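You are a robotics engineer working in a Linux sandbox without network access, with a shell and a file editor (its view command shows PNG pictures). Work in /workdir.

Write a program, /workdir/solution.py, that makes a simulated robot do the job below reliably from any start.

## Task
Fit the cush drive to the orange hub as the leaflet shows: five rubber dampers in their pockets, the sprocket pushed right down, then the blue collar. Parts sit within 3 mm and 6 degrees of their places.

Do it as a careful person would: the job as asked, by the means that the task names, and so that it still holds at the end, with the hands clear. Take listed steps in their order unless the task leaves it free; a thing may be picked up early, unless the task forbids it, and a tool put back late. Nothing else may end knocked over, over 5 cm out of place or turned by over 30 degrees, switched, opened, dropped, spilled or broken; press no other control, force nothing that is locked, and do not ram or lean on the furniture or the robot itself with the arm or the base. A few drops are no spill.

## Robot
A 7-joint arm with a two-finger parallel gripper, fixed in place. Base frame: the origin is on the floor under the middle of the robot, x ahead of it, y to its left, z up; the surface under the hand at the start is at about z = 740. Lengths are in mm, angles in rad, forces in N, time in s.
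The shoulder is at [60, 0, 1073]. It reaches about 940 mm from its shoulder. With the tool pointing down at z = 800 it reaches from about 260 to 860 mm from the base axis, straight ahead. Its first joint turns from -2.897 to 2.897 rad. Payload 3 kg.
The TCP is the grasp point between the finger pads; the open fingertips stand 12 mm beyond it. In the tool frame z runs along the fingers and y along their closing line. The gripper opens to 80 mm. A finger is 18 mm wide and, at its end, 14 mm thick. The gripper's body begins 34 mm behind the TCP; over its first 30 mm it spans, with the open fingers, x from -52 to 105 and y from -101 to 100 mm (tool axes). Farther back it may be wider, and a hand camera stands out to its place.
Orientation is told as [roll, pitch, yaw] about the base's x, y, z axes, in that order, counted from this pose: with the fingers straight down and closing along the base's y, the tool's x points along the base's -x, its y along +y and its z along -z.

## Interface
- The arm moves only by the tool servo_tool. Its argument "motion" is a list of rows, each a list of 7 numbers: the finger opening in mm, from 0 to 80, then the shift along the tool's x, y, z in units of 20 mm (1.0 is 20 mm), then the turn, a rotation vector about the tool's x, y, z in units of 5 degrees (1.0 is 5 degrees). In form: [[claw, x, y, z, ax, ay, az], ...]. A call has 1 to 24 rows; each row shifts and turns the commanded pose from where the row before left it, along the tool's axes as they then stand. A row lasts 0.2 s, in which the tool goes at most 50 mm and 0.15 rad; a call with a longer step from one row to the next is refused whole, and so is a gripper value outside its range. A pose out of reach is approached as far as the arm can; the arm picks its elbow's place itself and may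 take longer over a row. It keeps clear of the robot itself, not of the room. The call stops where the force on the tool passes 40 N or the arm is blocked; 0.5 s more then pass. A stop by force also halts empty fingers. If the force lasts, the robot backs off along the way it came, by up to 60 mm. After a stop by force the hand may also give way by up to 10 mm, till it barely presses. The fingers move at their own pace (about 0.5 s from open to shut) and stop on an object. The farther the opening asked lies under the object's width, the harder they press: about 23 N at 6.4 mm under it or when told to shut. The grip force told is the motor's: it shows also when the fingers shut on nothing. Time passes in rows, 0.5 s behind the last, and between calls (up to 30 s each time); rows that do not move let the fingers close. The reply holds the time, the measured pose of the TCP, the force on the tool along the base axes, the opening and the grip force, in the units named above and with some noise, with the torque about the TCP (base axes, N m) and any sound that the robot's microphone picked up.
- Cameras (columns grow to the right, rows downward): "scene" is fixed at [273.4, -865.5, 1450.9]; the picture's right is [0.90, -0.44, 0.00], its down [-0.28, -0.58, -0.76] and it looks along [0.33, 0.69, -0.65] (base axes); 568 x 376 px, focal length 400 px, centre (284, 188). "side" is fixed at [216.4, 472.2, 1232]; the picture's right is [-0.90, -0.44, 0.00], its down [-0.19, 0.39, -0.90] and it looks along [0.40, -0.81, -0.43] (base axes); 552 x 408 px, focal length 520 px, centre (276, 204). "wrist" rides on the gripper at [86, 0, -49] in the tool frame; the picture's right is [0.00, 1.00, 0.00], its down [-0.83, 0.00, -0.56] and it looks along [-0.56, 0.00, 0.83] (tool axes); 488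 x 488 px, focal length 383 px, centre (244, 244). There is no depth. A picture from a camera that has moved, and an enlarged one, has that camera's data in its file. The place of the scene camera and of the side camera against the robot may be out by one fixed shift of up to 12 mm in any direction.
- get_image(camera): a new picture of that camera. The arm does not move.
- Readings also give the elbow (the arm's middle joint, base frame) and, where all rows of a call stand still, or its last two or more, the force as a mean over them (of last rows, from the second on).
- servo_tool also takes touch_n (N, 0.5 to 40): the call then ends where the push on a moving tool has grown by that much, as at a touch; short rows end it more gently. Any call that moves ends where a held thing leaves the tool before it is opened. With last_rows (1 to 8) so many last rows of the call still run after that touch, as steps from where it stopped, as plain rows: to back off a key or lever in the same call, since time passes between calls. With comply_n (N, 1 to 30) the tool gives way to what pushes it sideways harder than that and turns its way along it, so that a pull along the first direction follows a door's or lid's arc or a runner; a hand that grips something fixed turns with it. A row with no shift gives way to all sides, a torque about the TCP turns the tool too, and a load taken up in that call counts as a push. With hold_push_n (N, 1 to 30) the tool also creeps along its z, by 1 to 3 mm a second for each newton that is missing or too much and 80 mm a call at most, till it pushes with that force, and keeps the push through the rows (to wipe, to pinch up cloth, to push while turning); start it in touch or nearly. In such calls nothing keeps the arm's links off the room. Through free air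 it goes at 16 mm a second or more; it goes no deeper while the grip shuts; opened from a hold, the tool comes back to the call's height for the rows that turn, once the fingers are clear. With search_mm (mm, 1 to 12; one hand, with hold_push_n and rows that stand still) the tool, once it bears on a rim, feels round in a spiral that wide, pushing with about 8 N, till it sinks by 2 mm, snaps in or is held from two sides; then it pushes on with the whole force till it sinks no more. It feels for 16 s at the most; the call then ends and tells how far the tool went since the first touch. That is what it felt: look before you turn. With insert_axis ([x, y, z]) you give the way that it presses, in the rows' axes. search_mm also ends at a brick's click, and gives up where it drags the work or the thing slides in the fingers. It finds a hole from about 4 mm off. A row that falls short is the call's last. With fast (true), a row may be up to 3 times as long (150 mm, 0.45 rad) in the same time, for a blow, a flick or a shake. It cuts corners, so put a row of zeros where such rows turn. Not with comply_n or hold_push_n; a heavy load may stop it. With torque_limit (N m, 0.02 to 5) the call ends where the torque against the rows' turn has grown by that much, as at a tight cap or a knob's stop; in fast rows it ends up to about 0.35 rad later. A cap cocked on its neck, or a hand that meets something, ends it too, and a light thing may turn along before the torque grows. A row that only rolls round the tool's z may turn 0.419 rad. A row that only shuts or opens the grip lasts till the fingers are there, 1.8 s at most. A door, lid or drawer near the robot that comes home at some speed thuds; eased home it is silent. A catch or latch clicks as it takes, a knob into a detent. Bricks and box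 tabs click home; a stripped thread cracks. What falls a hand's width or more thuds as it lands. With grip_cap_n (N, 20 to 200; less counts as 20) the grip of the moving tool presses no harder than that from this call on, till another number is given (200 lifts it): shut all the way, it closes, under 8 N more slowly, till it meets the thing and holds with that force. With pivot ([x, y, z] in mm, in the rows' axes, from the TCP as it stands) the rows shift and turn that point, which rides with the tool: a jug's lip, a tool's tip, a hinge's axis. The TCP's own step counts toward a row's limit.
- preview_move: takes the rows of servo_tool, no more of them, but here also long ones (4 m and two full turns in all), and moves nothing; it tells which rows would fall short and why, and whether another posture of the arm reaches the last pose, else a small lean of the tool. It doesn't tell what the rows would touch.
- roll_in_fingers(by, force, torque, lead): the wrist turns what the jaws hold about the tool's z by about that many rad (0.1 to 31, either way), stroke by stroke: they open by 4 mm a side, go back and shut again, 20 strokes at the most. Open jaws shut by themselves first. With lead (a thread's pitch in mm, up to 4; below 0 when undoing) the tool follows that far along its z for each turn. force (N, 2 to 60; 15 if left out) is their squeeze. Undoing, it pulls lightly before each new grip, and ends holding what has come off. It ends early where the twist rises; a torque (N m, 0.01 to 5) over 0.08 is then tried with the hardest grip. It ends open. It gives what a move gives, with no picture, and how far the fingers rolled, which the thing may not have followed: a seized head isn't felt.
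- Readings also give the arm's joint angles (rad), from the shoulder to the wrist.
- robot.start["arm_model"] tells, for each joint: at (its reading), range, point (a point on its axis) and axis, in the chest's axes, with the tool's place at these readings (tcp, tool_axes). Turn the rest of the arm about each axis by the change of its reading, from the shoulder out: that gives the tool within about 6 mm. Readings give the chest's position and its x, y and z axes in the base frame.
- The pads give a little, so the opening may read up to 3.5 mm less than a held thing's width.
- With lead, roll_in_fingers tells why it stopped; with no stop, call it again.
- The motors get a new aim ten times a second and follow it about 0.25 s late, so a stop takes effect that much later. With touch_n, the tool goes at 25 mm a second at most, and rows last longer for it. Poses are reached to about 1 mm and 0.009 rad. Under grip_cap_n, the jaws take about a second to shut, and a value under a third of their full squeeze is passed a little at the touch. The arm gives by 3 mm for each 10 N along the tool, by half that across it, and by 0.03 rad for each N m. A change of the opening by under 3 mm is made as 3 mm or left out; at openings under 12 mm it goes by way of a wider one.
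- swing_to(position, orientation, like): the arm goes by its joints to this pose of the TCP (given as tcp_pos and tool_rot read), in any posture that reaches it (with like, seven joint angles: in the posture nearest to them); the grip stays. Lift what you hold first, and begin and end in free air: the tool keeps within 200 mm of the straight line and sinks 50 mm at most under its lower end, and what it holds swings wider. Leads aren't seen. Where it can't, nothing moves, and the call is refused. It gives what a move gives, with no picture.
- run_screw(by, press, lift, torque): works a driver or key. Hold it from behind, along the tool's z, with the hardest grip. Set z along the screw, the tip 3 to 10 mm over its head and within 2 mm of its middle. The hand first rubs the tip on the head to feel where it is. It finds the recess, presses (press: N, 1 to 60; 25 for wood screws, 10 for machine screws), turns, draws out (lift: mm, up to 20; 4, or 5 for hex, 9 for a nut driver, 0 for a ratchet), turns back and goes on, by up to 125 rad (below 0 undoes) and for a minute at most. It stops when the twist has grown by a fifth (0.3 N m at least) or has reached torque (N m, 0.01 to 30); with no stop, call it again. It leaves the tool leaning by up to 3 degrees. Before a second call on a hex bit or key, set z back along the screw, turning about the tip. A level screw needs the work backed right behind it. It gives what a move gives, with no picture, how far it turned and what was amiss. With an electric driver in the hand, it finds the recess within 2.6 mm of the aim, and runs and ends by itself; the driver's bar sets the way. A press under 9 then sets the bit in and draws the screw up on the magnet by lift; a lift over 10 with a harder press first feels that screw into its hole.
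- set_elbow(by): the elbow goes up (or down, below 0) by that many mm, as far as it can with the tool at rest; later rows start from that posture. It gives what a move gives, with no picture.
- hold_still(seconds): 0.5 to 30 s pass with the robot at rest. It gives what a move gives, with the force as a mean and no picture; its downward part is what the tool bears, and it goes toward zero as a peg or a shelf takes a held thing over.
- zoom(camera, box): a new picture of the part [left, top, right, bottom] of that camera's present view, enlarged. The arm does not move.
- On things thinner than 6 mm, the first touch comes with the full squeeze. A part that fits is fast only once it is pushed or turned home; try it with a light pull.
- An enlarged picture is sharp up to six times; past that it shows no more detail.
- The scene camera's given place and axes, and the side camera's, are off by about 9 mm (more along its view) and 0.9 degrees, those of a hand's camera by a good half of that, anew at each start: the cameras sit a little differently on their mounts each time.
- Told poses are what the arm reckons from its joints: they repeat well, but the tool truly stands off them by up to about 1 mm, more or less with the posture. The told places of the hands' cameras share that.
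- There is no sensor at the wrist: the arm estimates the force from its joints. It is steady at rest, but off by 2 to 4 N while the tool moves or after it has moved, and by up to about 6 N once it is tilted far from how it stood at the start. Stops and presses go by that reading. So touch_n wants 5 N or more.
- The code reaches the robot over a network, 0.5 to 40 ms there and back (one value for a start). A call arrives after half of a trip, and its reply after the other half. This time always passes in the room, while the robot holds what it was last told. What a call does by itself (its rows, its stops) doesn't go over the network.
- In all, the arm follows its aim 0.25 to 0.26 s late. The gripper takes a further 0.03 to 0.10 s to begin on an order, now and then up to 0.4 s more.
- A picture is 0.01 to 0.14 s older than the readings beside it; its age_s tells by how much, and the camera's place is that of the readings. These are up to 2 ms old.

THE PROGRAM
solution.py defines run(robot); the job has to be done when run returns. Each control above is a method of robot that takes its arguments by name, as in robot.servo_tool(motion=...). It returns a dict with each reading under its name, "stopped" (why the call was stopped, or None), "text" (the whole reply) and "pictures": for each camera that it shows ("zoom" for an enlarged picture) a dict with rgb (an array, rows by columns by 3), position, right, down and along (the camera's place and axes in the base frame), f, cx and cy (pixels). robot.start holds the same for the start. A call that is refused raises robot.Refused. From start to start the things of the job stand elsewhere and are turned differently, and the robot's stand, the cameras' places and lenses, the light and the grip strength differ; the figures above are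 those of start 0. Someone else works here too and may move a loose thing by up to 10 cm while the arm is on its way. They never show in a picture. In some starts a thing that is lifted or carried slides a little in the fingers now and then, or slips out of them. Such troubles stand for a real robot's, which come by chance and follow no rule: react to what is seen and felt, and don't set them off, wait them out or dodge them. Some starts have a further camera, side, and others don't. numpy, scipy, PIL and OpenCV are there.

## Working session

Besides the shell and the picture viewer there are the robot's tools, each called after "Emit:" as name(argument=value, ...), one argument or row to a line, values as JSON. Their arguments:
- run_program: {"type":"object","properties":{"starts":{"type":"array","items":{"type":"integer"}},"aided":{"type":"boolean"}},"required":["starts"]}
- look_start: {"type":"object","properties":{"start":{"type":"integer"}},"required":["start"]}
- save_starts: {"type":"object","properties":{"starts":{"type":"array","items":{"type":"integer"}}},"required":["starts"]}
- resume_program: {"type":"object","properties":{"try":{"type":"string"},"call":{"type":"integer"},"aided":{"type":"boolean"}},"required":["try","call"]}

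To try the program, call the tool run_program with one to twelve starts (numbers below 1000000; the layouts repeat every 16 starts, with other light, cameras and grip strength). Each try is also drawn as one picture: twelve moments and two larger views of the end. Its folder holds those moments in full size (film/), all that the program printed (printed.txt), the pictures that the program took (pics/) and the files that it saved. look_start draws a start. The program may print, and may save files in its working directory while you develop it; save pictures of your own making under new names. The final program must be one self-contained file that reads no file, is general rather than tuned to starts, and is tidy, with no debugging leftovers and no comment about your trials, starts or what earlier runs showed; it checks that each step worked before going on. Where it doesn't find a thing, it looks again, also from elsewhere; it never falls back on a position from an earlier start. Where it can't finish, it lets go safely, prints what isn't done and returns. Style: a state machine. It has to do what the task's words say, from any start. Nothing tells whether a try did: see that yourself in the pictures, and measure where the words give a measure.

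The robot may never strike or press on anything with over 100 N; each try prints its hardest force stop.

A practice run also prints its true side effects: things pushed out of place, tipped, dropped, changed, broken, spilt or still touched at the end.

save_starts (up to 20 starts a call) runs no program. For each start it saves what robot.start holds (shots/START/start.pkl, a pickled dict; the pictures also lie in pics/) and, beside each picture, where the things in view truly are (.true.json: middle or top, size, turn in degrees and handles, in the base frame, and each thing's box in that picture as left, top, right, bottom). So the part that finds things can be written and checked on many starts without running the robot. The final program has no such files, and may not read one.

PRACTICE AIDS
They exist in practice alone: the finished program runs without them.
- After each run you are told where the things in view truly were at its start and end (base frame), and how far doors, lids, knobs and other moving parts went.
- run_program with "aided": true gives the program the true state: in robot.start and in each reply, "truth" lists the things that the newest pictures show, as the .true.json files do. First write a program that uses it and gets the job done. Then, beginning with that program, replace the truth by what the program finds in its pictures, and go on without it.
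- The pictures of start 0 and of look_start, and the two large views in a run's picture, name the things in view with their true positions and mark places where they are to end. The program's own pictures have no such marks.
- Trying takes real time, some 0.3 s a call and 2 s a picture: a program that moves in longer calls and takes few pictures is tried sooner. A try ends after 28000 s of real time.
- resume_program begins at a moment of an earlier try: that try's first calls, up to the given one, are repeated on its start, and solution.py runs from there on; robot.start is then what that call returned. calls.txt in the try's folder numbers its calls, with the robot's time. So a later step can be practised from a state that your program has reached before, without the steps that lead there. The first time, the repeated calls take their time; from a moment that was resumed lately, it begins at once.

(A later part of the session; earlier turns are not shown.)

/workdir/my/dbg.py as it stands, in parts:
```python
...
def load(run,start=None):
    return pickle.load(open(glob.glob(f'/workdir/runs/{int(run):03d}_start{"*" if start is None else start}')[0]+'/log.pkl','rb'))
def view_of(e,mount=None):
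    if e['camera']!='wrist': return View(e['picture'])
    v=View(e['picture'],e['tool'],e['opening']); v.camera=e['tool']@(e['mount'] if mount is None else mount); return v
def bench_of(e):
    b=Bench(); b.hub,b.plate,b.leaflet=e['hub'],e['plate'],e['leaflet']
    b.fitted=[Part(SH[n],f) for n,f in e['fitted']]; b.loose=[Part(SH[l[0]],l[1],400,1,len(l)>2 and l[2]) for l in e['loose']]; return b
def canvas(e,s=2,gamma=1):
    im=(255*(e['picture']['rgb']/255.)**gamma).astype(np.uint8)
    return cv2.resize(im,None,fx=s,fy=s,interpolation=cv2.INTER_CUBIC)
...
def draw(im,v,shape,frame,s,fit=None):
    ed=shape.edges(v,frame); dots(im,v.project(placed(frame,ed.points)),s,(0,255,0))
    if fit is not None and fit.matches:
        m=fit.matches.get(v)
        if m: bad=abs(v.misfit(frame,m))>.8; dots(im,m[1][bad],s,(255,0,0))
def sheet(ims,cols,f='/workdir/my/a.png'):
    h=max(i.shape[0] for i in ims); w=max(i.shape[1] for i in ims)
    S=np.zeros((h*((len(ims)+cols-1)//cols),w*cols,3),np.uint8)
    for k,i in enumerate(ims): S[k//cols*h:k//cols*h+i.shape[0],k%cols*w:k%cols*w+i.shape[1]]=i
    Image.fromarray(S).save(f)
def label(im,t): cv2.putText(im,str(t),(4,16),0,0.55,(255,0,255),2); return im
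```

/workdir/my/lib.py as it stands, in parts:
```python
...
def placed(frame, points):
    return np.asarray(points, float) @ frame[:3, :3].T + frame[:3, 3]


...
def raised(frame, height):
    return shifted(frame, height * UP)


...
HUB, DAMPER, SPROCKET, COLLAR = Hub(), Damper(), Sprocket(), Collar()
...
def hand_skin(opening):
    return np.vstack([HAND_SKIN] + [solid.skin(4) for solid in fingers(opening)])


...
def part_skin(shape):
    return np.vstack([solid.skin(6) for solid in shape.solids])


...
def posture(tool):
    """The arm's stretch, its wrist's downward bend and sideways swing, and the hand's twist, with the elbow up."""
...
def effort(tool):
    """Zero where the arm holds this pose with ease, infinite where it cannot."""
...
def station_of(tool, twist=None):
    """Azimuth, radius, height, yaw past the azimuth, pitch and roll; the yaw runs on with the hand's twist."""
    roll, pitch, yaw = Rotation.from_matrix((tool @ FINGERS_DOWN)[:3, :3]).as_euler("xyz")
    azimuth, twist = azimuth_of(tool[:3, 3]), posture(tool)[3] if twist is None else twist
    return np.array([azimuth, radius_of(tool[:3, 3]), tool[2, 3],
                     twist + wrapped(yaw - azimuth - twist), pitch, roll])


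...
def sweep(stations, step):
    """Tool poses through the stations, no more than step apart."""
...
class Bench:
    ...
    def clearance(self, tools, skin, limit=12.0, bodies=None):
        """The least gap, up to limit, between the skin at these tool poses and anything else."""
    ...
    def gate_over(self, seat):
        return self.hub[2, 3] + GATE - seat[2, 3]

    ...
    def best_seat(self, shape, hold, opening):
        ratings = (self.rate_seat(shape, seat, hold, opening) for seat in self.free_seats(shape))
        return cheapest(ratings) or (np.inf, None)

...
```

Emit:
run_program(
  starts=[8,10,11,12,13,14,15],
  aided=true,
)

```text
start 8: the program ran to its end; ended at 444 s after 296 calls; force stops 0; side effects: none; picture: runs/013_start8/film.png
truly, at the start (base frame, mm): rubber damper middle [560.0, 341.0, 754.0], turned -131.0 degrees; rubber damper middle [572.0, 445.0, 754.0], turned -167.0 degrees; rubber damper middle [384.0, 449.0, 754.0], turned -140.0 degrees; rubber damper middle [492.0, 674.0, 754.0], turned 47.0 degrees; rubber damper middle [592.0, 603.0, 754.0], turned -147.0 degrees; sprocket flange middle [622.0, 191.0, 768.0], turned 152.0 degrees; axle collar middle [784.0, 82.0, 749.0], turned 22.0 degrees
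truly, at the end (base frame, mm): rubber damper middle [672.0, 427.0, 818.0], turned 81.0 degrees; rubber damper middle [709.0, 389.0, 818.0], turned 9.0 degrees; rubber damper middle [632.0, 349.0, 818.0], turned -135.0 degrees; rubber damper middle [685.0, 341.0, 818.0], turned -63.0 degrees; rubber damper middle [624.0, 403.0, 818.0], turned 153.0 degrees; sprocket flange middle [665.0, 382.0, 837.0], turned 171.0 degrees; axle collar middle [664.0, 382.0, 874.0], turned 67.0 degrees; leaflet middle [805.0, 648.0, 873.0], turned -35.0 degrees
The cush drive is fitted.
fallen#193 d 5v sup0.85 vis0.80 [560.  341.2 754.2] y-131.4 t0.4 | true [560.0, 341.0, 754.0] y-131.0 t0
{'search': 0, 'examine': 1, 'set_aside': 3} real 234

start 10: the program ran to its end; ended at 388 s after 271 calls; force stops 0; side effects: none; picture: runs/013_start10/film.png
truly, at the start (base frame, mm): rubber damper middle [127.0, 464.0, 754.0], turned 44.0 degrees; rubber damper middle [211.0, 706.0, 754.0], turned 158.0 degrees; rubber damper middle [109.0, 372.0, 754.0], turned 45.0 degrees; rubber damper middle [-11.0, 520.0, 754.0], turned 88.0 degrees; rubber damper middle [33.0, 680.0, 754.0], turned -91.0 degrees; sprocket flange middle [324.0, 394.0, 768.0], turned 17.0 degrees; axle collar middle [633.0, 652.0, 749.0], turned -98.0 degrees
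truly, at the end (base frame, mm): rubber damper middle [250.0, 544.0, 818.0], turned -89.0 degrees; rubber damper middle [223.0, 627.0, 818.0], turned 126.0 degrees; rubber damper middle [294.0, 576.0, 818.0], turned -18.0 degrees; rubber damper middle [277.0, 627.0, 818.0], turned 54.0 degrees; rubber damper middle [206.0, 576.0, 818.0], turned -162.0 degrees; sprocket flange middle [250.0, 590.0, 837.0], turned 0.0 degrees; axle collar middle [250.0, 590.0, 874.0], turned 78.0 degrees; leaflet middle [211.0, 888.0, 873.0], turned 6.0 degrees
The cush drive is fitted.
missed#121 damper; held#237 c sup0.57 d13mm 47deg; carry->aside#237 collar
{'search': 0, 'examine': 0, 'set_aside': 2} real 189

start 11: the program ran to its end; ended at 400 s after 268 calls; force stops 0; side effects: none; picture: runs/013_start11/film.png
truly, at the start (base frame, mm): rubber damper middle [547.0, 253.0, 754.0], turned -53.0 degrees; rubber damper middle [574.0, 461.0, 754.0], turned -153.0 degrees; rubber damper middle [447.0, 464.0, 754.0], turned -13.0 degrees; rubber damper middle [442.0, 623.0, 754.0], turned 32.0 degrees; rubber damper middle [654.0, 491.0, 754.0], turned -135.0 degrees; sprocket flange middle [785.0, 254.0, 768.0], turned -166.0 degrees; axle collar middle [927.0, 32.0, 749.0], turned 115.0 degrees
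truly, at the end (base frame, mm): rubber damper middle [636.0, 392.0, 818.0], turned 81.0 degrees; rubber damper middle [650.0, 305.0, 818.0], turned -63.0 degrees; rubber damper middle [588.0, 368.0, 818.0], turned 153.0 degrees; rubber damper middle [596.0, 314.0, 818.0], turned -135.0 degrees; rubber damper middle [674.0, 354.0, 818.0], turned 9.0 degrees; sprocket flange middle [629.0, 347.0, 837.0], turned 171.0 degrees; axle collar middle [639.0, 29.0, 749.0], turned -133.0 degrees
Not fitted: 1 x collar
back_off@carry#256 collar z796 hub432; back_off@carry#257 collar z846 hub432; back_off@carry#258 collar z896 hub431; back_off@carry#259 collar z947 hub432; back_off@carry#260 collar z997 hub432; back_off@carry#261 collar z1046 hub432; back_off@carry#262 collar z1097 hub432; give_up@back_off#262 collar z1097 hub432
{'search': 0, 'examine': 0, 'set_aside': 3} real 210

start 12: the program ran to its end; ended at 540 s after 365 calls; force stops 0; side effects: none; picture: runs/013_start12/film.png
truly, at the start (base frame, mm): rubber damper middle [516.0, 133.0, 754.0], turned -74.0 degrees; rubber damper middle [763.0, 124.0, 754.0], turned -98.0 degrees; rubber damper middle [524.0, 275.0, 754.0], turned 100.0 degrees; rubber damper middle [603.0, 236.0, 754.0], turned -6.0 degrees; rubber damper middle [764.0, 341.0, 754.0], turned -28.0 degrees; sprocket flange middle [652.0, -71.0, 768.0], turned -77.0 degrees; axle collar middle [749.0, -265.0, 749.0], turned 25.0 degrees
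truly, at the end (base frame, mm): rubber damper middle [594.0, 100.0, 818.0], turned 180.0 degrees; rubber damper middle [677.0, 126.0, 818.0], turned 36.0 degrees; rubber damper middle [626.0, 143.0, 818.0], turned 107.0 degrees; rubber damper middle [677.0, 73.0, 818.0], turned -36.0 degrees; rubber damper middle [626.0, 56.0, 818.0], turned -107.0 degrees; sprocket flange middle [640.0, 100.0, 837.0], turned -90.0 degrees; axle collar middle [640.0, 100.0, 874.0], turned 24.0 degrees; leaflet middle [994.0, 152.0, 873.0], turned -75.0 degrees
The cush drive is fitted.
missed#37 damper; held#119 d sup0.54 d1mm 1deg; noinsert#143 damper; noinsert#150 damper; after_drop@carry#242 damper z843 hub204; fallen#262 d 5v sup0.92 vis1.00 [505.4 318.5 758.3] y11.3 t90.4 | true [505.0, 318.0, 759.0] y-155.0 t90; held#319 s sup0.91 d4mm 0deg
{'search': 1, 'examine': 1, 'set_aside': 5} real 273

start 13: the program ran to its end; ended at 330 s after 229 calls; force stops 0; side effects: none; picture: runs/013_start13/film.png
truly, at the start (base frame, mm): rubber damper middle [425.0, 351.0, 754.0], turned -137.0 degrees; rubber damper middle [541.0, 337.0, 754.0], turned 160.0 degrees; rubber damper middle [345.0, 418.0, 754.0], turned 1.0 degrees; rubber damper middle [478.0, 555.0, 754.0], turned -6.0 degrees; rubber damper middle [624.0, 528.0, 754.0], turned -134.0 degrees; sprocket flange middle [778.0, 201.0, 768.0], turned 130.0 degrees; axle collar middle [670.0, 61.0, 749.0], turned -130.0 degrees
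truly, at the end (base frame, mm): rubber damper middle [597.0, 243.0, 818.0], turned -135.0 degrees; rubber damper middle [636.0, 321.0, 818.0], turned 81.0 degrees; rubber damper middle [675.0, 283.0, 818.0], turned 8.0 degrees; rubber damper middle [650.0, 235.0, 818.0], turned -63.0 degrees; rubber damper middle [588.0, 297.0, 818.0], turned 153.0 degrees; sprocket flange middle [630.0, 276.0, 837.0], turned -117.0 degrees; axle collar middle [629.0, 275.0, 874.0], turned -86.0 degrees; leaflet middle [814.0, 585.0, 873.0], turned -33.0 degrees
The cush drive is fitted.
held#41 d sup1.00 d2mm 4deg; held#156 d sup0.98 d2mm 5deg
{'search': 0, 'examine': 0, 'set_aside': 0} real 171

start 14: the program ran to its end; ended at 452 s after 313 calls; force stops 0; side effects: none; picture: runs/013_start14/film.png
truly, at the start (base frame, mm): rubber damper middle [441.0, 357.0, 754.0], turned -126.0 degrees; rubber damper middle [503.0, 527.0, 754.0], turned 17.0 degrees; rubber damper middle [363.0, 531.0, 754.0], turned -130.0 degrees; rubber damper middle [422.0, 645.0, 754.0], turned 49.0 degrees; rubber damper middle [537.0, 708.0, 754.0], turned -52.0 degrees; sprocket flange middle [756.0, 362.0, 768.0], turned 23.0 degrees; axle collar middle [706.0, 140.0, 749.0], turned -155.0 degrees
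truly, at the end (base frame, mm): rubber damper middle [615.0, 411.0, 818.0], turned -63.0 degrees; rubber damper middle [601.0, 498.0, 818.0], turned 81.0 degrees; rubber damper middle [562.0, 420.0, 818.0], turned -135.0 degrees; rubber damper middle [553.0, 473.0, 818.0], turned 154.0 degrees; rubber damper middle [639.0, 460.0, 818.0], turned 9.0 degrees; sprocket flange middle [594.0, 453.0, 837.0], turned 27.0 degrees; axle collar middle [594.0, 452.0, 874.0], turned -110.0 degrees; leaflet middle [844.0, 588.0, 873.0], turned -43.0 degrees
The cush drive is fitted.
held#67 d sup1.00 d2mm 4deg; after_drop@grasp#89 damper z808 hub189; held#136 d sup1.00 d2mm 5deg; held#155 d sup0.55 d2mm 1deg; carry->aside#155 damper; held#159 d sup1.00 d3mm 7deg; after_drop@carry#251 sprocket z929 hub186
{'search': 2, 'examine': 0, 'set_aside': 3} real 219

start 15: the program ran to its end; ended at 362 s after 256 calls; force stops 0; side effects: none; picture: runs/013_start15/film.png
truly, at the start (base frame, mm): rubber damper middle [457.0, 246.0, 754.0], turned 148.0 degrees; rubber damper middle [397.0, 333.0, 754.0], turned -121.0 degrees; rubber damper middle [335.0, 407.0, 754.0], turned 11.0 degrees; rubber damper middle [405.0, 481.0, 754.0], turned -123.0 degrees; rubber damper middle [544.0, 498.0, 754.0], turned -77.0 degrees; sprocket flange middle [578.0, 119.0, 768.0], turned -9.0 degrees; axle collar middle [716.0, -9.0, 749.0], turned 50.0 degrees
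truly, at the end (base frame, mm): rubber damper middle [601.0, 357.0, 818.0], turned 81.0 degrees; rubber damper middle [639.0, 318.0, 818.0], turned 9.0 degrees; rubber damper middle [553.0, 332.0, 818.0], turned 153.0 degrees; rubber damper middle [615.0, 270.0, 818.0], turned -63.0 degrees; rubber damper middle [562.0, 279.0, 818.0], turned -135.0 degrees; sprocket flange middle [594.0, 311.0, 837.0], turned 99.0 degrees; axle collar middle [594.0, 311.0, 874.0], turned 94.0 degrees; leaflet middle [872.0, 538.0, 873.0], turned -25.0 degrees
The cush drive is fitted.
held#138 d sup1.00 d2mm 4deg
{'search': 0, 'examine': 0, 'set_aside': 2} real 196
```

```bash
cd /workdir; grep -n "" runs/013_start11/log.txt | tail -62 | cut -c1-230
```

```text
110:   plan damper [639.5  19.  753.6] y172.3 t0.0 | true [639.0, 19.0, 754.0] y172.0 t0 sup1.00 grip 0 direct r571 yaw-0.17 lean5 roll-0 eff1.7 cpu0.5
111:[grasp] #193 t282 j3=-0.07 j5=0.03 j6=0.44 j7=0.15 o80.0
112:      #196 t287 9rows {'touch_n': 8} -> [631.3, 19.5, 768.0] F[1.7, 0.0, 3.1] o80.0 g0  
113:   held sup1.00 vis0.85 [638.5  19.4 793. ] y172.4 t0.4 | true [638.0, 20.0, 794.0] y172.0 t0 d [-0.1 -0.4  0.6 -0.  -0.4 -0.1]
114:[carry] #200 t291 j3=-0.07 j5=0.04 j6=0.38 j7=0.15 o66.2
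115:   held sup0.96 vis0.64 [636.4 391.6 917.6] y80.9 t0.1 | true [636.0, 393.0, 918.0] y81.0 t0 d [-0.2 -0.   0.1  0.2  0.   0.2]
116:   hub refit sup1.00 vis0.23 [-0.  -0.2  0.   0.  -0.   0. ]
117:[insert] #204 t302 j3=0.70 j5=-0.58 j6=1.18 j7=-3.64 o66.2
118:      #207 t307 7rows {'touch_n': 8} -> [637.5, 400.2, 844.4] F[-0.3, 1.3, 2.3] o66.2 g43  
119:[press] #209 t308 j3=0.66 j5=-0.64 j6=1.06 j7=-3.60 o80.0
120:      #212 t312 8rows {'touch_n': 7} -> [638.2, 398.2, 845.7] F[0.5, 1.5, 3.6] o14.2 g0 touch 
121:      #213 t315 12rows {'hold_push_n': 20} -> [638.1, 398.6, 844.7] F[-2.3, -2.7, 20.5] o14.4 g1  
122:   ends [-0.4 -0.3 -0.3 -0.2 -0.4]
123:[inspect] #216 t319 j3=0.67 j5=-0.60 j6=1.29 j7=-3.63 o79.4
124:   share 0.82
125:   plan sprocket [784.1 254.2 767.4] y67.6 t0.1 sup0.95 grip 3 direct r767 yaw3.36 lean-5 roll-0 eff0.0 cpu2.2
126:[approach] #218 t320 j3=0.67 j5=-0.60 j6=1.29 j7=-3.63 o79.4
127:   plan sprocket [784.7 254.4 767.6] y67.6 t0.1 | true [785.0, 254.0, 768.0] y-166.0 t0 sup0.92 grip 3 direct r768 yaw3.36 lean-5 roll-0 eff0.0 cpu0.9
128:[grasp] #221 t326 j3=0.51 j5=-0.48 j6=0.94 j7=-3.14 o61.4
129:      #224 t331 9rows {'touch_n': 8} -> [784.5, 254.4, 795.0] F[0.4, 0.8, 3.5] o61.4 g0  
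130:   held sup0.95 vis0.81 [784.9 254.5 807.5] y67.5 t0.2 | true [785.0, 255.0, 808.0] y-166.0 t0 d [ 0.  -0.3 -0.  -0.  -0.1  0.2]
131:[carry] #228 t334 j3=0.49 j5=-0.49 j6=0.91 j7=-3.14 o49.7
132:   held sup0.93 vis0.81 [629.9 346.7 932.4] y44.7 t0.1 | true [630.0, 347.0, 933.0] y171.0 t0 d [ 0.1  0.  -0.  -0.   0.  -0. ]
133:[insert] #231 t338 j3=0.56 j5=-0.38 j6=0.88 j7=-2.51 o49.7
134:      #234 t345 24rows {'touch_n': 15} -> [628.6, 346.5, 877.7] F[2.9, -2.7, -0.2] o49.7 g44  
135:      #235 t347 5rows {'touch_n': 15} -> [628.6, 346.4, 863.5] F[1.7, -1.7, -1.9] o49.7 g43  
136:[press] #237 t349 j3=0.51 j5=-0.47 j6=0.74 j7=-2.44 o61.7
137:      #240 t352 7rows {'touch_n': 7} -> [629.4, 347.2, 877.2] F[-0.7, 0.1, 2.2] o26.6 g0 touch 
138:      #241 t355 12rows {'hold_push_n': 20} -> [629.5, 347.3, 877.1] F[-6.0, -3.5, 19.3] o26.8 g0  
139:   ends [-0.4 -0.3 -0.3 -0.2 -0.4  0.3]
140:[inspect] #244 t359 j3=0.59 j5=-0.34 j6=1.02 j7=-2.55 o80.0
141:   share 0.93
142:   plan collar [929.6  32.  748.4] y-0.0 t0.1 sup0.64 grip 6 direct r868 yaw3.10 lean-35 roll0 eff4.0 cpu0.8
143:[approach] #246 t360 j3=0.59 j5=-0.34 j6=1.02 j7=-2.55 o80.0
144:   plan collar [926.7  32.  748. ] y0.0 t0.0 | true [927.0, 32.0, 749.0] y115.0 t0 sup0.84 grip 5 direct r866 yaw2.84 lean-35 roll0 eff3.4 cpu0.7
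145:[grasp] #249 t365 j3=0.31 j5=-0.61 j6=0.37 j7=-2.79 o52.0
146:      #252 t370 9rows {'touch_n': 8} -> [925.4, 32.4, 757.0] F[-0.5, -1.6, 3.4] o52.0 g0  
147:   held sup0.92 vis0.51 [927.3  32.1 787.6] y-0.1 t0.9 | true [927.0, 33.0, 788.0] y115.0 t0 d [ 0.4  0.  -0.  -0.4  0.7 -0.3]
148:[carry] #256 t374 j3=0.10 j5=-0.63 j6=0.40 j7=-2.39 o30.7
149:[back_off] #256 t374 j3=0.10 j5=-0.63 j6=0.40 j7=-2.39 o30.7
150:!! back_off@carry#256 collar z796 hub432
151:[carry] #257 t376 j3=0.12 j5=-0.62 j6=0.43 j7=-2.40 o30.7
152:[back_off] #257 t376 j3=0.12 j5=-0.62 j6=0.43 j7=-2.40 o30.7
153:!! back_off@carry#257 collar z846 hub432
154:[carry] #258 t377 j3=0.15 j5=-0.61 j6=0.48 j7=-2.42 o30.7
155:[back_off] #258 t377 j3=0.15 j5=-0.61 j6=0.48 j7=-2.42 o30.7
156:!! back_off@carry#258 collar z896 hub431
157:[carry] #259 t378 j3=0.18 j5=-0.59 j6=0.55 j7=-2.46 o30.7
158:[back_off] #259 t378 j3=0.18 j5=-0.59 j6=0.55 j7=-2.46 o30.7
159:!! back_off@carry#259 collar z947 hub432
160:[carry] #260 t380 j3=0.21 j5=-0.57 j6=0.62 j7=-2.50 o30.6
161:[back_off] #260 t380 j3=0.21 j5=-0.57 j6=0.62 j7=-2.50 o30.6
162:!! back_off@carry#260 collar z997 hub432
163:[carry] #261 t382 j3=0.24 j5=-0.54 j6=0.71 j7=-2.54 o30.6
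164:[back_off] #261 t382 j3=0.24 j5=-0.54 j6=0.71 j7=-2.54 o30.6
165:!! back_off@carry#261 collar z1046 hub432
166:[carry] #262 t383 j3=0.26 j5=-0.51 j6=0.81 j7=-2.59 o30.6
167:[back_off] #262 t383 j3=0.26 j5=-0.51 j6=0.81 j7=-2.59 o30.6
168:!! back_off@carry#262 collar z1097 hub432
169:[give_up] #262 t383 j3=0.26 j5=-0.51 j6=0.81 j7=-2.59 o30.6
170:!! give_up@back_off#262 collar z1097 hub432
171:      #265 t397 9rows {'touch_n': 6} -> [639.2, 27.4, 757.2] F[-1.6, -0.9, 1.6] o30.7 g43 touch 
```

```bash
cd /workdir; grep -n -B8 -A8 "missed\|held#237" runs/013_start10/log.txt | cut -c1-230; echo; grep -n -B6 -A6 "missed" runs/013_start12/log.txt | cut -c1-230;  sed -n '/held#119/,/noinsert#150/p' runs/013_start12/log.txt | cut -c1-230
```

```text
61-   ends [-0.5 -0.6 -0.7]
62-[inspect] #108 t150 j3=-0.67 j5=0.08 j6=0.66 j7=1.00 o80.1
63-   share 0.76
64-   plan damper [125.1 464.  753.6] y44.0 t0.0 sup1.00 grip 0 aside r476 yaw-0.65 lean-5 roll-0 eff0.7 cpu1.2
65-[approach] #110 t151 j3=-0.67 j5=0.08 j6=0.66 j7=1.00 o80.1
66-   plan damper [126.9 464.5 754.1] y43.7 t0.0 | true [127.0, 464.0, 754.0] y44.0 t0 sup0.99 grip 0 aside r476 yaw-0.65 lean-5 roll0 eff0.7 cpu1.0
67-[grasp] #113 t156 j3=-0.45 j5=0.33 j6=0.56 j7=0.40 o80.1
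68-      #116 t161 9rows {'touch_n': 8} -> [133.2, 470.3, 769.4] F[1.6, 0.1, -0.1] o80.1 g0  
69:!! missed#121 damper
70-   plan damper [ 95.6 396.1 754. ] y64.8 t0.0 sup0.90 grip 0 direct r406 yaw2.80 lean10 roll0 eff0.4 cpu0.4
71-[approach] #121 t165 j3=-0.44 j5=0.34 j6=0.56 j7=0.39 o80.1
72-   plan damper [ 95.4 395.9 753.7] y64.9 t0.0 | true [96.0, 396.0, 754.0] y65.0 t0 sup0.99 grip 0 direct r406 yaw2.80 lean10 roll0 eff0.5 cpu0.5
73-[grasp] #125 t173 j3=0.02 j5=0.10 j6=0.59 j7=-2.89 o80.1
74-      #128 t178 9rows {'touch_n': 8} -> [98.6, 404.2, 768.7] F[0.9, 1.0, 2.9] o80.1 g0  
75-   held sup0.89 vis0.72 [ 95.3 395.9 793.2] y65.0 t0.5 | true [96.0, 396.0, 793.0] y65.0 t0 d [-0.4 -0.7 -0.1  0.3 -0.2 -0.2]
76-[carry] #132 t182 j3=0.02 j5=0.11 j6=0.50 j7=-2.90 o67.1
77-   held sup1.00 vis0.62 [250.5 544.2 918.1] y-89.6 t0.2 | true [250.0, 544.0, 918.0] y-90.0 t0 d [ 0.1 -0.   0.  -0.1  0.3 -0.1]
--
130-   plan collar [636.6 652.5 748.5] y-0.0 t0.1 sup0.77 grip 9 direct r869 yaw3.08 lean-35 roll-0 eff4.0 cpu1.2
131-[approach] #221 t307 j3=-0.59 j5=0.27 j6=0.93 j7=1.40 o80.1
132-   plan collar [633.4 651.9 748.7] y-0.0 t0.0 | true [633.0, 652.0, 749.0] y-98.0 t0 sup0.80 grip 9 direct r867 yaw3.08 lean-35 roll0 eff4.0 cpu1.0
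133-[grasp] #225 t319 j3=0.24 j5=-0.52 j6=0.35 j7=-2.79 o51.9
134-      #228 t324 9rows {'touch_n': 8} -> [632.4, 651.2, 757.0] F[2.4, 0.6, 1.8] o51.9 g0  
135-   held sup0.91 vis0.33 [633.1 651.2 788.6] y-0.1 t1.2 | true [633.0, 651.0, 789.0] y-98.0 t0 d [-0.5 -1.1  0.4  0.4 -0.6  0.3]
136-[carry] #232 t327 j3=0.23 j5=-0.54 j6=0.33 j7=-2.77 o31.5
137-   held sup0.57 vis0.30 [256.  588.9 911.6] y96.7 t47.4 | true [250.0, 592.0, 914.0] y10.0 t1 d [ -9.7   0.   -8.3   0.4 -47.4  -0. ]
138:!! held#237 c sup0.57 d13mm 47deg
139-!! carry->aside#237 collar
140-[set_aside] #237 t341 j3=-0.35 j5=0.95 j6=1.03 j7=0.98 o31.5
141-   held sup0.92 vis0.34 [  6.4 576.  779.4] y157.7 t0.6 | true [6.0, 576.0, 780.0] y60.0 t1 d [-0.   0.   0.1 -0.1  0.2 -0.1]
142-      #241 t349 9rows {'touch_n': 6} -> [8.4, 577.1, 755.7] F[0.3, -1.7, 1.2] o31.5 g24 touch 
143-   plan collar [  7.2 576.5 749.5] y157.7 t0.0 sup0.00 grip 9 direct r579 yaw-1.27 lean-0 roll0 eff0.2 cpu1.2
144-[approach] #243 t351 j3=-0.12 j5=0.74 j6=1.08 j7=0.61 o52.4
145-   plan collar [  7.2 576.7 748.9] y-0.0 t0.0 | true [7.0, 576.0, 749.0] y60.0 t0 sup0.89 grip 8 direct r579 yaw-1.14 lean-5 roll0 eff0.0 cpu2.2
146-[grasp] #246 t354 j3=-0.38 j5=0.34 j6=0.59 j7=1.03 o52.4

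12-      collar [ 751.  -267.6  748.1] y0.0 t0.0 from 598 sup0.84
13-   plan damper [524.6 275.6 752.5] y99.9 t0.0 sup0.98 grip 0 direct r543 yaw-1.95 lean5 roll0 eff1.2 cpu0.9
14-[approach] #27 t34 j3=0.21 j5=-0.11 j6=0.73 j7=-2.89 o79.9
15-   plan damper [524.8 274.7 753.2] y100.1 t0.0 | true [524.0, 275.0, 754.0] y100.0 t0 sup1.00 grip 0 direct r543 yaw-1.94 lean5 roll0 eff1.1 cpu0.8
16-[grasp] #31 t50 j3=-0.36 j5=0.12 j6=0.57 j7=1.90 o79.9
17-      #34 t55 9rows {'touch_n': 8} -> [523.2, 283.1, 780.5] F[-2.4, -2.0, 0.4] o79.9 g0 touch 
18:!! missed#37 damper
19-   plan damper [470.1 299.4 753.1] y104.8 t0.0 sup0.99 grip 0 direct r511 yaw-1.96 lean5 roll-0 eff1.9 cpu0.4
20-[approach] #37 t57 j3=-0.37 j5=0.12 j6=0.56 j7=1.90 o79.9
21-   plan damper [470.  299.2 753.1] y104.8 t0.0 | true [470.0, 299.0, 754.0] y105.0 t0 sup1.00 grip 0 direct r511 yaw-1.96 lean5 roll0 eff2.0 cpu0.8
22-[grasp] #40 t60 j3=-0.35 j5=0.07 j6=0.52 j7=1.95 o79.9
23-      #43 t65 9rows {'touch_n': 8} -> [468.1, 307.6, 768.1] F[-1.9, -2.1, 1.2] o79.9 g0  
24-   held sup0.95 vis0.62 [470.3 298.5 793.2] y104.6 t0.6 | true [470.0, 299.0, 794.0] y105.0 t0 d [-0.7  0.3 -0.1 -0.1 -0.3  0.3]
!! held#119 d sup0.54 d1mm 1deg
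[set_aside] #119 t176 j3=-0.02 j5=0.08 j6=1.13 j7=-2.88 o35.4
   held sup1.00 vis0.35 [469.9 412.1 783.5] y-140.2 t0.2 | true [470.0, 411.0, 784.0] y-140.0 t0 d [-0.6  0.4 -0.2  0.4 -0.   0.3]
      #123 t185 9rows {'touch_n': 6} -> [477.4, 403.9, 760.9] F[-3.4, -2.6, 1.6] o35.4 g40 touch 
   plan damper [470.5 411.8 753.8] y-140.2 t0.0 sup0.00 grip 0 direct r573 yaw-0.09 lean5 roll0 eff1.7 cpu0.4
[approach] #125 t187 j3=0.04 j5=0.29 j6=0.54 j7=-1.78 o56.4
   plan damper [471.3 411.5 753.3] y-140.3 t0.0 | true [471.0, 411.0, 754.0] y-140.0 t0 sup1.00 grip 0 direct r573 yaw-0.10 lean5 roll0 eff1.7 cpu0.6
[grasp] #128 t192 j3=-0.40 j5=0.36 j6=0.46 j7=-0.15 o79.9
      #131 t196 9rows {'touch_n': 8} -> [464.9, 406.5, 768.6] F[-2.1, -1.9, 0.2] o79.9 g0  
   held sup1.00 vis0.84 [471.4 411.7 792.1] y-140.3 t0.3 | true [471.0, 411.0, 793.0] y-140.0 t0 d [-0.5  0.2  0.2 -0.1 -0.3 -0. ]
[carry] #135 t200 j3=-0.36 j5=0.42 j6=0.41 j7=-0.19 o66.3
   held sup0.96 vis0.63 [678.   72.2 916.3] y-35.5 t2.0 | true [678.0, 72.0, 918.0] y-34.0 t2 d [ 0.3  0.2  0.8  0.5  1.9 -0.8]
   hub refit sup1.00 vis0.47 [ 0.2  0.2 -0.  -0.  -0.  -0. ]
[insert] #139 t208 j3=-0.38 j5=0.27 j6=0.96 j7=-2.58 o66.3
      #142 t212 7rows {'touch_n': 8} -> [686.1, 66.4, 852.1] F[-3.1, -1.3, 2.0] o66.3 g40 touch 
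!! noinsert#143 damper
[carry] #143 t214 j3=-0.36 j5=0.27 j6=1.01 j7=-2.57 o66.3
   held sup0.99 vis0.76 [677.7 125.9 917.3] y36.2 t0.1 | true [678.0, 127.0, 918.0] y37.0 t1 d [ 0.2 -0.  -0.1 -0.1 -0.  -0.3]
   hub refit sup1.00 vis0.49 [-0.2  0.1 -0.  -0.  -0.  -0. ]
[insert] #146 t218 j3=-0.17 j5=0.03 j6=1.02 j7=-3.55 o66.3
      #149 t223 7rows {'touch_n': 8} -> [684.7, 132.2, 849.2] F[-2.1, -4.4, 0.4] o66.3 g40 touch 
!! noinsert#150 damper
```

```bash
cd /workdir; sed -n '1,12p' runs/013_start12/log.txt | cut -c1-230; sed -n '/noinsert#150/,/#290/p' runs/013_start12/log.txt | cut -c1-230 | head -120
```

```text
[find_hub] #0 t0 j3=-0.02 j5=-0.01 j6=1.19 j7=0.66 o79.9
[survey] #5 t3 j3=-0.31 j5=-0.14 j6=1.20 j7=0.12 o79.9
[calibrate] #12 t11 j3=0.04 j5=0.02 j6=1.19 j7=-0.02 o79.9
calibration error 0.28 z823.8
   hub [640.6  99.4 823.8] y-0.2 t0.0 mount [10.2  1.7 -1.3  5.  -1.   1.4] leaflet [904.6 123.4 739.8] y15.1 t0.0
      damper [517.4 133.2 753.8] y-73.7 t0.0 from 347 sup0.98
      damper [765.2 341.2 752.8] y-27.3 t0.1 from 473 sup1.00
      damper [524.6 275.6 752.5] y99.9 t0.0 from 443 sup0.98
      damper [603.9 235.3 753.2] y-5.5 t0.1 from 387 sup1.00
      damper [763.8 122.9 753.3] y-97.5 t0.1 from 305 sup0.84
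      sprocket [651.1 -71.9 767.3] y12.4 t0.0 from 316 sup0.95
      collar [ 751.  -267.6  748.1] y0.0 t0.0 from 598 sup0.84
!! noinsert#150 damper
[carry] #150 t225 j3=-0.16 j5=0.03 j6=1.02 j7=-3.55 o66.3
   held sup0.98 vis0.75 [678.1 126.  917.6] y35.8 t0.6 | true [678.0, 127.0, 919.0] y37.0 t1 d [ 0.1 -0.  -0.  -0.   0.2 -0.1]
   hub refit sup0.98 vis0.48 [ 0. -0. -0.  0. -0.  0.]
[insert] #153 t227 j3=-0.16 j5=0.03 j6=1.02 j7=-3.55 o66.3
      #156 t231 7rows {'touch_n': 8} -> [684.5, 130.6, 844.2] F[0.9, -2.2, -0.3] o66.3 g40  
[press] #158 t233 j3=-0.15 j5=0.05 j6=0.89 j7=-3.55 o79.9
      #161 t237 8rows {'touch_n': 7} -> [683.2, 130.1, 845.4] F[-1.3, -3.2, 0.7] o13.6 g0 touch 
      #162 t240 12rows {'hold_push_n': 20} -> [684.0, 130.9, 844.6] F[-5.7, -5.0, 19.9] o13.9 g1  
   ends [-0.2 -0.3 -0.2]
[inspect] #165 t244 j3=-0.12 j5=-0.01 j6=1.11 j7=-3.55 o79.6
   share 0.75
   plan damper [604.2 235.2 753.3] y-5.8 t0.0 sup0.94 grip 4 aside r597 yaw-2.09 lean-0 roll0 eff0.7 cpu1.8
[approach] #167 t245 j3=-0.12 j5=-0.01 j6=1.11 j7=-3.55 o79.6
   plan damper [603.3 235.4 753.3] y-5.7 t0.1 | true [603.0, 236.0, 754.0] y-6.0 t0 sup0.83 grip 4 aside r597 yaw-2.09 lean-0 roll-0 eff0.7 cpu0.7
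[grasp] #172 t259 j3=-0.23 j5=0.20 j6=0.61 j7=1.96 o55.8
      #175 t264 9rows {'touch_n': 8} -> [604.3, 244.2, 761.1] F[-0.8, -2.7, -0.3] o55.8 g0  
   held sup1.00 vis0.35 [603.3 235.1 792.6] y-5.7 t0.4 | true [603.0, 235.0, 793.0] y-6.0 t0 d [-0.3 -0.1 -0.  -0.3 -0.3 -0.1]
[set_aside] #179 t268 j3=-0.28 j5=0.29 j6=0.56 j7=1.89 o35.4
   held sup1.00 vis0.34 [511.7 369.3 784.1] y-160.0 t0.1 | true [511.0, 369.0, 785.0] y-160.0 t0 d [-0.2 -0.   0.2  0.1  0.1  0.1]
      #185 t280 9rows {'touch_n': 6} -> [514.9, 359.9, 761.2] F[-1.6, -3.4, 0.7] o35.4 g40 touch 
   plan damper [511.5 368.7 753.8] y-160.0 t0.0 sup0.00 grip 0 direct r575 yaw-0.34 lean5 roll0 eff1.5 cpu0.3
[approach] #187 t282 j3=0.30 j5=-0.30 j6=0.55 j7=-1.04 o56.4
   plan damper [511.8 368.3 753.1] y-159.9 t0.0 | true [511.0, 368.0, 754.0] y-160.0 t0 sup1.00 grip 0 direct r575 yaw-0.34 lean5 roll-0 eff1.5 cpu0.4
[grasp] #190 t286 j3=-0.00 j5=-0.07 j6=0.45 j7=0.40 o79.9
      #193 t291 9rows {'touch_n': 8} -> [503.9, 365.6, 767.8] F[-1.7, -3.8, 1.0] o79.9 g0  
   held sup1.00 vis0.83 [511.2 368.5 792.7] y-159.4 t0.3 | true [510.0, 368.0, 794.0] y-159.0 t0 d [-0.3  0.1  0.1 -0.1 -0.3 -0. ]
[carry] #197 t295 j3=0.00 j5=-0.07 j6=0.39 j7=0.40 o66.3
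   held sup0.89 vis0.63 [678.1  72.9 917.9] y-36.5 t0.2 | true [679.0, 73.0, 919.0] y-36.0 t0 d [-0.3  0.   0.1  0.1 -0.3  0.2]
   hub refit sup1.00 vis0.27 [ 0.1  0.3 -0.  -0.  -0.  -0. ]
[insert] #201 t303 j3=0.15 j5=-0.01 j6=0.94 j7=-2.40 o66.3
      #204 t307 7rows {'touch_n': 8} -> [684.3, 67.4, 844.1] F[-2.1, -1.3, -0.5] o66.3 g40  
[press] #206 t309 j3=0.15 j5=-0.04 j6=0.80 j7=-2.40 o79.9
      #209 t313 8rows {'touch_n': 7} -> [684.1, 69.0, 845.6] F[-1.4, -4.7, 0.3] o13.6 g0 touch 
      #210 t316 12rows {'hold_push_n': 20} -> [684.3, 68.6, 844.5] F[-8.3, -5.1, 19.5] o13.9 g0  
   ends [-0.2 -0.3 -0.2 -0.3]
[inspect] #213 t320 j3=0.20 j5=0.03 j6=1.04 j7=-2.43 o79.9
   share 0.76
   plan damper [516.3 134.2 752.8] y-73.7 t0.0 sup1.00 grip 3 aside r467 yaw-0.00 lean-0 roll0 eff3.2 cpu1.2
[approach] #215 t321 j3=0.20 j5=0.03 j6=1.04 j7=-2.43 o79.9
   plan damper [516.6 132.9 753.3] y-73.7 t0.0 | true [516.0, 133.0, 754.0] y-74.0 t0 sup0.98 grip 3 aside r467 yaw0.00 lean-0 roll0 eff3.2 cpu1.5
[grasp] #218 t329 j3=0.07 j5=-0.04 j6=0.39 j7=0.03 o55.8
      #221 t334 9rows {'touch_n': 8} -> [507.6, 130.1, 761.2] F[-2.7, -1.8, 3.0] o55.8 g0  
   held sup0.93 vis0.34 [516.8 132.4 792.8] y-74.0 t0.8 | true [517.0, 133.0, 794.0] y-74.0 t0 d [ 0.5 -0.6 -0.2  0.5 -0.2  0.3]
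[set_aside] #225 t338 j3=0.05 j5=-0.07 j6=0.33 j7=0.05 o35.4
   held sup1.00 vis0.34 [519.2 351.7 783.6] y-152.1 t0.3 | true [519.0, 352.0, 784.0] y-152.0 t1 d [-0.1  0.1  0.4 -0.2  0.1 -0.1]
      #229 t345 9rows {'touch_n': 6} -> [515.9, 359.9, 761.9] F[-1.8, -1.7, -0.5] o35.4 g40 touch 
   plan damper [520.1 351.7 753.8] y-152.2 t0.0 sup0.00 grip 0 direct r570 yaw-0.17 lean5 roll0 eff1.7 cpu0.2
[approach] #231 t347 j3=-0.18 j5=0.18 j6=0.52 j7=1.63 o56.1
   plan damper [520.2 352.3 753.3] y-152.0 t0.0 | true [520.0, 352.0, 754.0] y-152.0 t0 sup1.00 grip 0 direct r571 yaw-0.17 lean5 roll0 eff1.7 cpu0.4
[grasp] #234 t352 j3=0.10 j5=-0.13 j6=0.44 j7=0.27 o79.9
      #237 t356 9rows {'touch_n': 8} -> [512.5, 348.6, 768.2] F[-1.9, -2.4, 1.0] o79.9 g0  
   held sup1.00 vis0.81 [520.3 352.4 792.9] y-152.5 t0.7 | true [519.0, 352.0, 794.0] y-152.0 t0 d [-0.7  0.1  0.2 -0.1 -0.4  0.1]
[carry] #241 t360 j3=0.09 j5=-0.15 j6=0.38 j7=0.28 o66.3
      #242 t362 10rows {} -> [544.8, 279.8, 843.3] F[-2.8, -2.6, 0.1] o0.0 g31 stopped in row 3: the held thing left the tool; the commanded pose is now the measured one 
[after_drop] #242 t362 j3=0.07 j5=-0.09 j6=0.43 j7=0.25 o0.0
!! after_drop@carry#242 damper z843 hub204
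[search] #244 t363 j3=0.09 j5=-0.07 j6=0.56 j7=0.23 o79.6
[examine] #247 t366 j3=0.12 j5=-0.03 j6=1.47 j7=0.03 o79.6
!! fallen#262 d 5v sup0.92 vis1.00 [505.4 318.5 758.3] y11.3 t90.4 | true [505.0, 318.0, 759.0] y-155.0 t90
   plan damper [505.4 318.5 758.3] y11.3 t90.4 sup0.00 grip 0 aside r536 yaw-0.23 lean5 roll-0 eff3.6 cpu1.1
[approach] #262 t385 j3=0.49 j5=-0.29 j6=0.94 j7=-3.09 o79.6
   plan damper [505.4 318.5 758.3] y11.3 t90.4 | true [505.0, 318.0, 759.0] y-155.0 t90 sup0.00 grip 0 aside r536 yaw-0.23 lean5 roll-0 eff3.6 cpu1.0
[grasp] #266 t402 j3=-0.17 j5=0.10 j6=0.36 j7=0.17 o79.6
      #269 t407 9rows {'touch_n': 8} -> [494.7, 314.0, 754.6] F[-0.9, -3.7, 0.7] o79.6 g0  
   held sup1.00 vis0.30 [505.7 318.1 797.4] y-171.5 t89.9 | true [505.0, 318.0, 798.0] y46.0 t90 d [-0.3 -0.   0.6 -0.   0.5  0.2]
[set_aside] #273 t411 j3=-0.16 j5=0.15 j6=0.29 j7=0.14 o66.0
   held sup1.00 vis0.30 [448.1 371.9 789.8] y-151.3 t26.0 | true [448.0, 372.0, 791.0] y-151.0 t26 d [ 0.  -0.   0.  -0.1  0.   0. ]
      #277 t418 9rows {'touch_n': 6} -> [440.7, 369.0, 768.4] F[-1.6, -4.9, 2.3] o66.0 g40 touch 
   plan damper [447.9 372.9 753.8] y-151.3 t0.0 sup0.00 grip 0 direct r530 yaw-0.27 lean5 roll0 eff3.2 cpu0.1
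[approach] #279 t420 j3=-0.00 j5=0.18 j6=1.89 j7=0.15 o79.9
   plan damper [456.  377.8 753.2] y-151.2 t0.0 | true [455.0, 378.0, 754.0] y-151.0 t0 sup0.99 grip 0 direct r539 yaw-0.26 lean5 roll0 eff2.9 cpu0.4
[grasp] #282 t424 j3=-0.08 j5=0.02 j6=0.38 j7=0.26 o79.9
      #285 t428 9rows {'touch_n': 8} -> [447.7, 373.4, 767.8] F[-0.5, -1.9, 1.3] o79.9 g0  
   held sup1.00 vis0.76 [456.7 378.4 793.2] y-150.8 t0.3 | true [456.0, 378.0, 794.0] y-150.0 t0 d [-0.3  0.   0.3  0.2 -0.2  0.1]
[carry] #289 t432 j3=-0.07 j5=0.02 j6=0.33 j7=0.25 o66.3
   held sup0.99 vis0.59 [595.1  99.5 917.9] y179.6 t0.3 | true [594.0, 100.0, 919.0] y180.0 t0 d [-0.1 -0.   0.1  0.2  0.1  0.1]
   hub refit sup1.00 vis0.23 [ 0.1  0.2  0.  -0.   0.  -0. ]
[insert] #292 t436 j3=-0.30 j5=0.04 j6=0.61 j7=0.17 o66.3
      #295 t441 7rows {'touch_n': 8} -> [585.3, 100.4, 844.5] F[-2.2, -2.4, -1.4] o66.3 g40  
[press] #297 t442 j3=-0.30 j5=0.18 j6=0.43 j7=0.07 o79.9
      #300 t447 8rows {'touch_n': 7} -> [587.8, 100.0, 845.6] F[-3.3, -3.4, 3.9] o13.6 g0 touch 
      #301 t450 12rows {'hold_push_n': 20} -> [587.9, 99.8, 844.7] F[-6.7, -4.0, 18.9] o13.6 g0  
   ends [-0.2 -0.3 -0.2 -0.3 -0.1]
[inspect] #304 t454 j3=-0.37 j5=0.02 j6=0.48 j7=0.18 o79.9
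   share 0.76
   plan sprocket [651.1 -71.9 767.3] y12.4 t0.0 sup0.95 grip 3 direct r596 yaw-0.29 lean-10 roll0 eff0.0 cpu3.3
[approach] #306 t454 j3=-0.37 j5=0.02 j6=0.48 j7=0.18 o79.9
   plan sprocket [652.1 -71.6 767.5] y12.5 t0.1 | true [652.0, -71.0, 768.0] y-77.0 t0 sup0.93 grip 3 direct r597 yaw-0.29 lean-10 roll-0 eff0.0 cpu1.4
[grasp] #309 t461 j3=-0.43 j5=0.33 j6=0.94 j7=0.07 o61.9
      #312 t467 9rows {'touch_n': 8} -> [653.0, -72.0, 794.9] F[-2.0, -2.2, -0.4] o61.9 g0  
   held sup0.88 vis0.72 [651.6 -71.  807.1] y12.5 t0.2 | true [651.0, -71.0, 808.0] y-77.0 t0 d [ 0.  -0.2  0.3 -0.  -0.2  0. ]
[carry] #316 t470 j3=-0.40 j5=0.35 j6=0.89 j7=0.05 o49.6
   held sup0.91 vis0.82 [641.1  99.  927.4] y-0.2 t0.2 | true [641.0, 99.0, 928.0] y-90.0 t0 d [-0.6  0.   3.9 -0.1  0.1  0.4]
!! held#319 s sup0.91 d4mm 0deg
[carry] #319 t474 j3=-0.40 j5=0.29 j6=1.06 j7=0.58 o49.6
   held sup0.91 vis0.82 [640.9  99.3 931.6] y-0.2 t0.1 | true [641.0, 100.0, 932.0] y-90.0 t0 d [-0. -0.  0.  0. -0. -0.]
[insert] #322 t476 j3=-0.40 j5=0.28 j6=1.06 j7=0.58 o49.6
      #325 t483 24rows {'touch_n': 15} -> [641.1, 99.1, 883.6] F[-1.7, -3.6, -4.1] o49.6 g39  
      #326 t484 5rows {'touch_n': 15} -> [641.1, 99.3, 868.9] F[-0.9, -4.1, -4.1] o49.6 g39  
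[press] #328 t486 j3=-0.35 j5=0.35 j6=0.91 j7=0.53 o61.5
      #331 t490 8rows {'touch_n': 7} -> [640.7, 98.8, 877.2] F[-1.0, -2.7, 1.6] o26.5 g0 touch 
      #332 t493 12rows {'hold_push_n': 20} -> [640.9, 99.1, 877.1] F[-8.0, -4.2, 21.0] o26.9 g1  
   ends [-0.2 -0.3 -0.2 -0.3 -0.1  0.6]
[inspect] #335 t497 j3=-0.43 j5=0.15 j6=0.87 j7=0.69 o79.6
   share 0.92
   plan collar [ 751.  -267.6  748.1] y0.0 t0.0 sup0.84 grip 2 direct r741 yaw-0.68 lean-0 roll-0 eff0.0 cpu3.6
[approach] #337 t498 j3=-0.43 j5=0.15 j6=0.87 j7=0.69 o79.6
   plan collar [ 749.6 -266.   747.9] y0.0 t0.0 | true [749.0, -265.0, 749.0] y25.0 t0 sup0.90 grip 2 direct r739 yaw-0.68 lean-0 roll0 eff0.0 cpu2.0
[grasp] #340 t506 j3=-0.44 j5=0.45 j6=0.96 j7=0.46 o51.7
      #343 t512 9rows {'touch_n': 8} -> [748.8, -266.2, 753.6] F[-1.7, -1.8, 0.3] o51.7 g0  
   held sup1.00 vis0.54 [ 748.7 -265.6  787. ] y0.0 t0.6 | true [749.0, -265.0, 788.0] y24.0 t0 d [ 0.8 -0.6  1.3  0.  -0.5  0. ]
[carry] #347 t515 j3=-0.42 j5=0.45 j6=0.92 j7=0.47 o30.9
   held sup1.00 vis0.54 [639.8  99.3 913.1] y-0.1 t0.3 | true [639.0, 100.0, 914.0] y24.0 t1 d [ 0.2 -0.  -0.1  0.2  0.1  0. ]
[insert] #350 t521 j3=-0.49 j5=0.25 j6=0.79 j7=1.05 o30.9
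      #353 t526 12rows {'touch_n': 10} -> [640.4, 99.0, 880.8] F[-1.3, -2.7, 0.9] o30.9 g40  
[press] #355 t528 j3=-0.47 j5=0.26 j6=0.74 j7=1.04 o52.0
      #358 t531 8rows {'touch_n': 7} -> [641.2, 98.8, 895.1] F[-1.8, -2.7, 0.9] o23.8 g0 touch 
      #359 t534 12rows {'hold_push_n': 20} -> [641.3, 98.9, 894.9] F[-5.9, -3.8, 18.7] o24.1 g1  
   ends [-0.2 -0.3 -0.2 -0.3 -0.1  0.6  0.4]
```

```bash
cd /workdir; cat > my/t1.py <<'E'
from dbg import *
L=load(13,10); ims=[]
for e in L:
    if e['n'] in (232,237) or (e['state'] in('carry',) and e['grip'] and e['grip'][0]=='collar'):
        v=view_of(e); im=canvas(e,2); draw(im,v,COLLAR,e['tool']@e['hold'],2); ims.append(label(im,(e['n'],e['state'])))
L=load(13,12)
for e in L:
    if e['n'] in (119,):
        v=view_of(e); im=canvas(e,2); draw(im,v,DAMPER,e['tool']@e['hold'],2); ims.append(label(im,(e['n'],e['state'])))
L=load(13,14)
for e in L:
    if e['n'] in (155,):
        v=view_of(e); im=canvas(e,2); draw(im,v,DAMPER,e['tool']@e['hold'],2); ims.append(label(im,(e['n'],e['state'])))
ims=[cv2.resize(i,None,fx=.62,fy=.62,interpolation=cv2.INTER_AREA) for i in ims]
sheet(ims,3)
L=load(13,11); e=L[-1]; b=bench_of(e); print(e['n'],e['state'])
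hold=e['hold']; c,seat=b.best_seat(COLLAR,hold,52); tgt=raised(seat,b.gate_over(seat))@inv(hold)
st=station_of(e['tool']); print(c,st,station_of(tgt),posture(tgt))
skin=np.vstack([hand_skin(52),placed(hold,part_skin(COLLAR))]); print(b.clearance([tgt],skin))
en=station_of(tgt); a=st.copy(); a[2]=en[2]
for t in sweep([a,en],30): print(np.array(posture(t)),effort(t),b.clearance([t],skin))
E
cd my; python3 t1.py
```

```text
256 grasp
0.0 [  0.04 866.41 796.2    2.84   0.61   0.  ] [  0.54 666.41 921.91  -1.59   0.61   0.  ] (np.float64(594.5598989175044), np.float64(0.9993372575459599), np.float64(0.3243131480657711), np.float64(-1.0559717686864984))
12.0
[680.92   0.48   0.41   2.32] 0.2098112821365442 12.0
[681.49   0.53   0.46   2.15] 0.2111889811653799 12.0
[683.27   0.59   0.48   2.01] 0.2819097588758556 12.0
[686.27   0.67   0.47   1.89] 0.42342201193751283 12.0
[690.45   0.76   0.44   1.78] 0.6692577889747326 12.0
[695.77   0.86   0.39   1.68] 1.0626364195237703 12.0
[702.12   0.98   0.32   1.6 ] 1.650694748441464 12.0
[709.34   1.12   0.25   1.53] inf 12.0
[717.13   1.29   0.15   1.47] inf 12.0
[725.83   1.45   0.06   1.42] inf 12.0
[735.21   1.54   0.02   1.32] inf 12.0
[744.66   1.52   0.02   1.22] inf 12.0
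[753.94   1.45   0.06   1.13] inf 12.0
[762.8    1.38   0.09   1.03] inf 12.0
[771.03   1.32   0.11   0.93] inf 12.0
[778.41   1.26   0.12   0.83] inf 12.0
[784.74   1.22   0.12   0.73] inf 12.0
[789.82   1.18   0.12   0.63] inf 12.0
[793.5    1.15   0.11   0.52] inf 12.0
[795.62   1.12   0.09   0.42] inf 12.0
[796.07   1.1    0.07   0.31] inf 12.0
[794.75   1.09   0.05   0.19] inf 12.0
[791.6    1.08   0.02   0.08] inf 12.0
[786.57   1.08   0.01  -0.03] inf 12.0
[779.68   1.09   0.04  -0.14] inf 12.0
[770.96   1.1    0.06  -0.25] inf 12.0
[760.46   1.11   0.08  -0.36] inf 12.0
[748.28   1.13   0.1   -0.47] inf 12.0
[734.53   1.16   0.12  -0.58] inf 12.0
[719.4    1.19   0.12  -0.68] inf 12.0
[703.64   1.42   0.05  -0.71] 1.8101956919173807 12.0
[686.74   1.55   0.01  -0.77] 0.44851031048295065 12.0
[669.05   1.47   0.04  -0.83] 0.0 12.0
[650.78   1.36   0.1   -0.89] 0.0 12.0
[632.12   1.24   0.17  -0.95] 0.0 12.0
[613.31   1.12   0.24  -1.  ] 0.0 12.0
[594.56   1.     0.32  -1.06] 0.0 12.0
```

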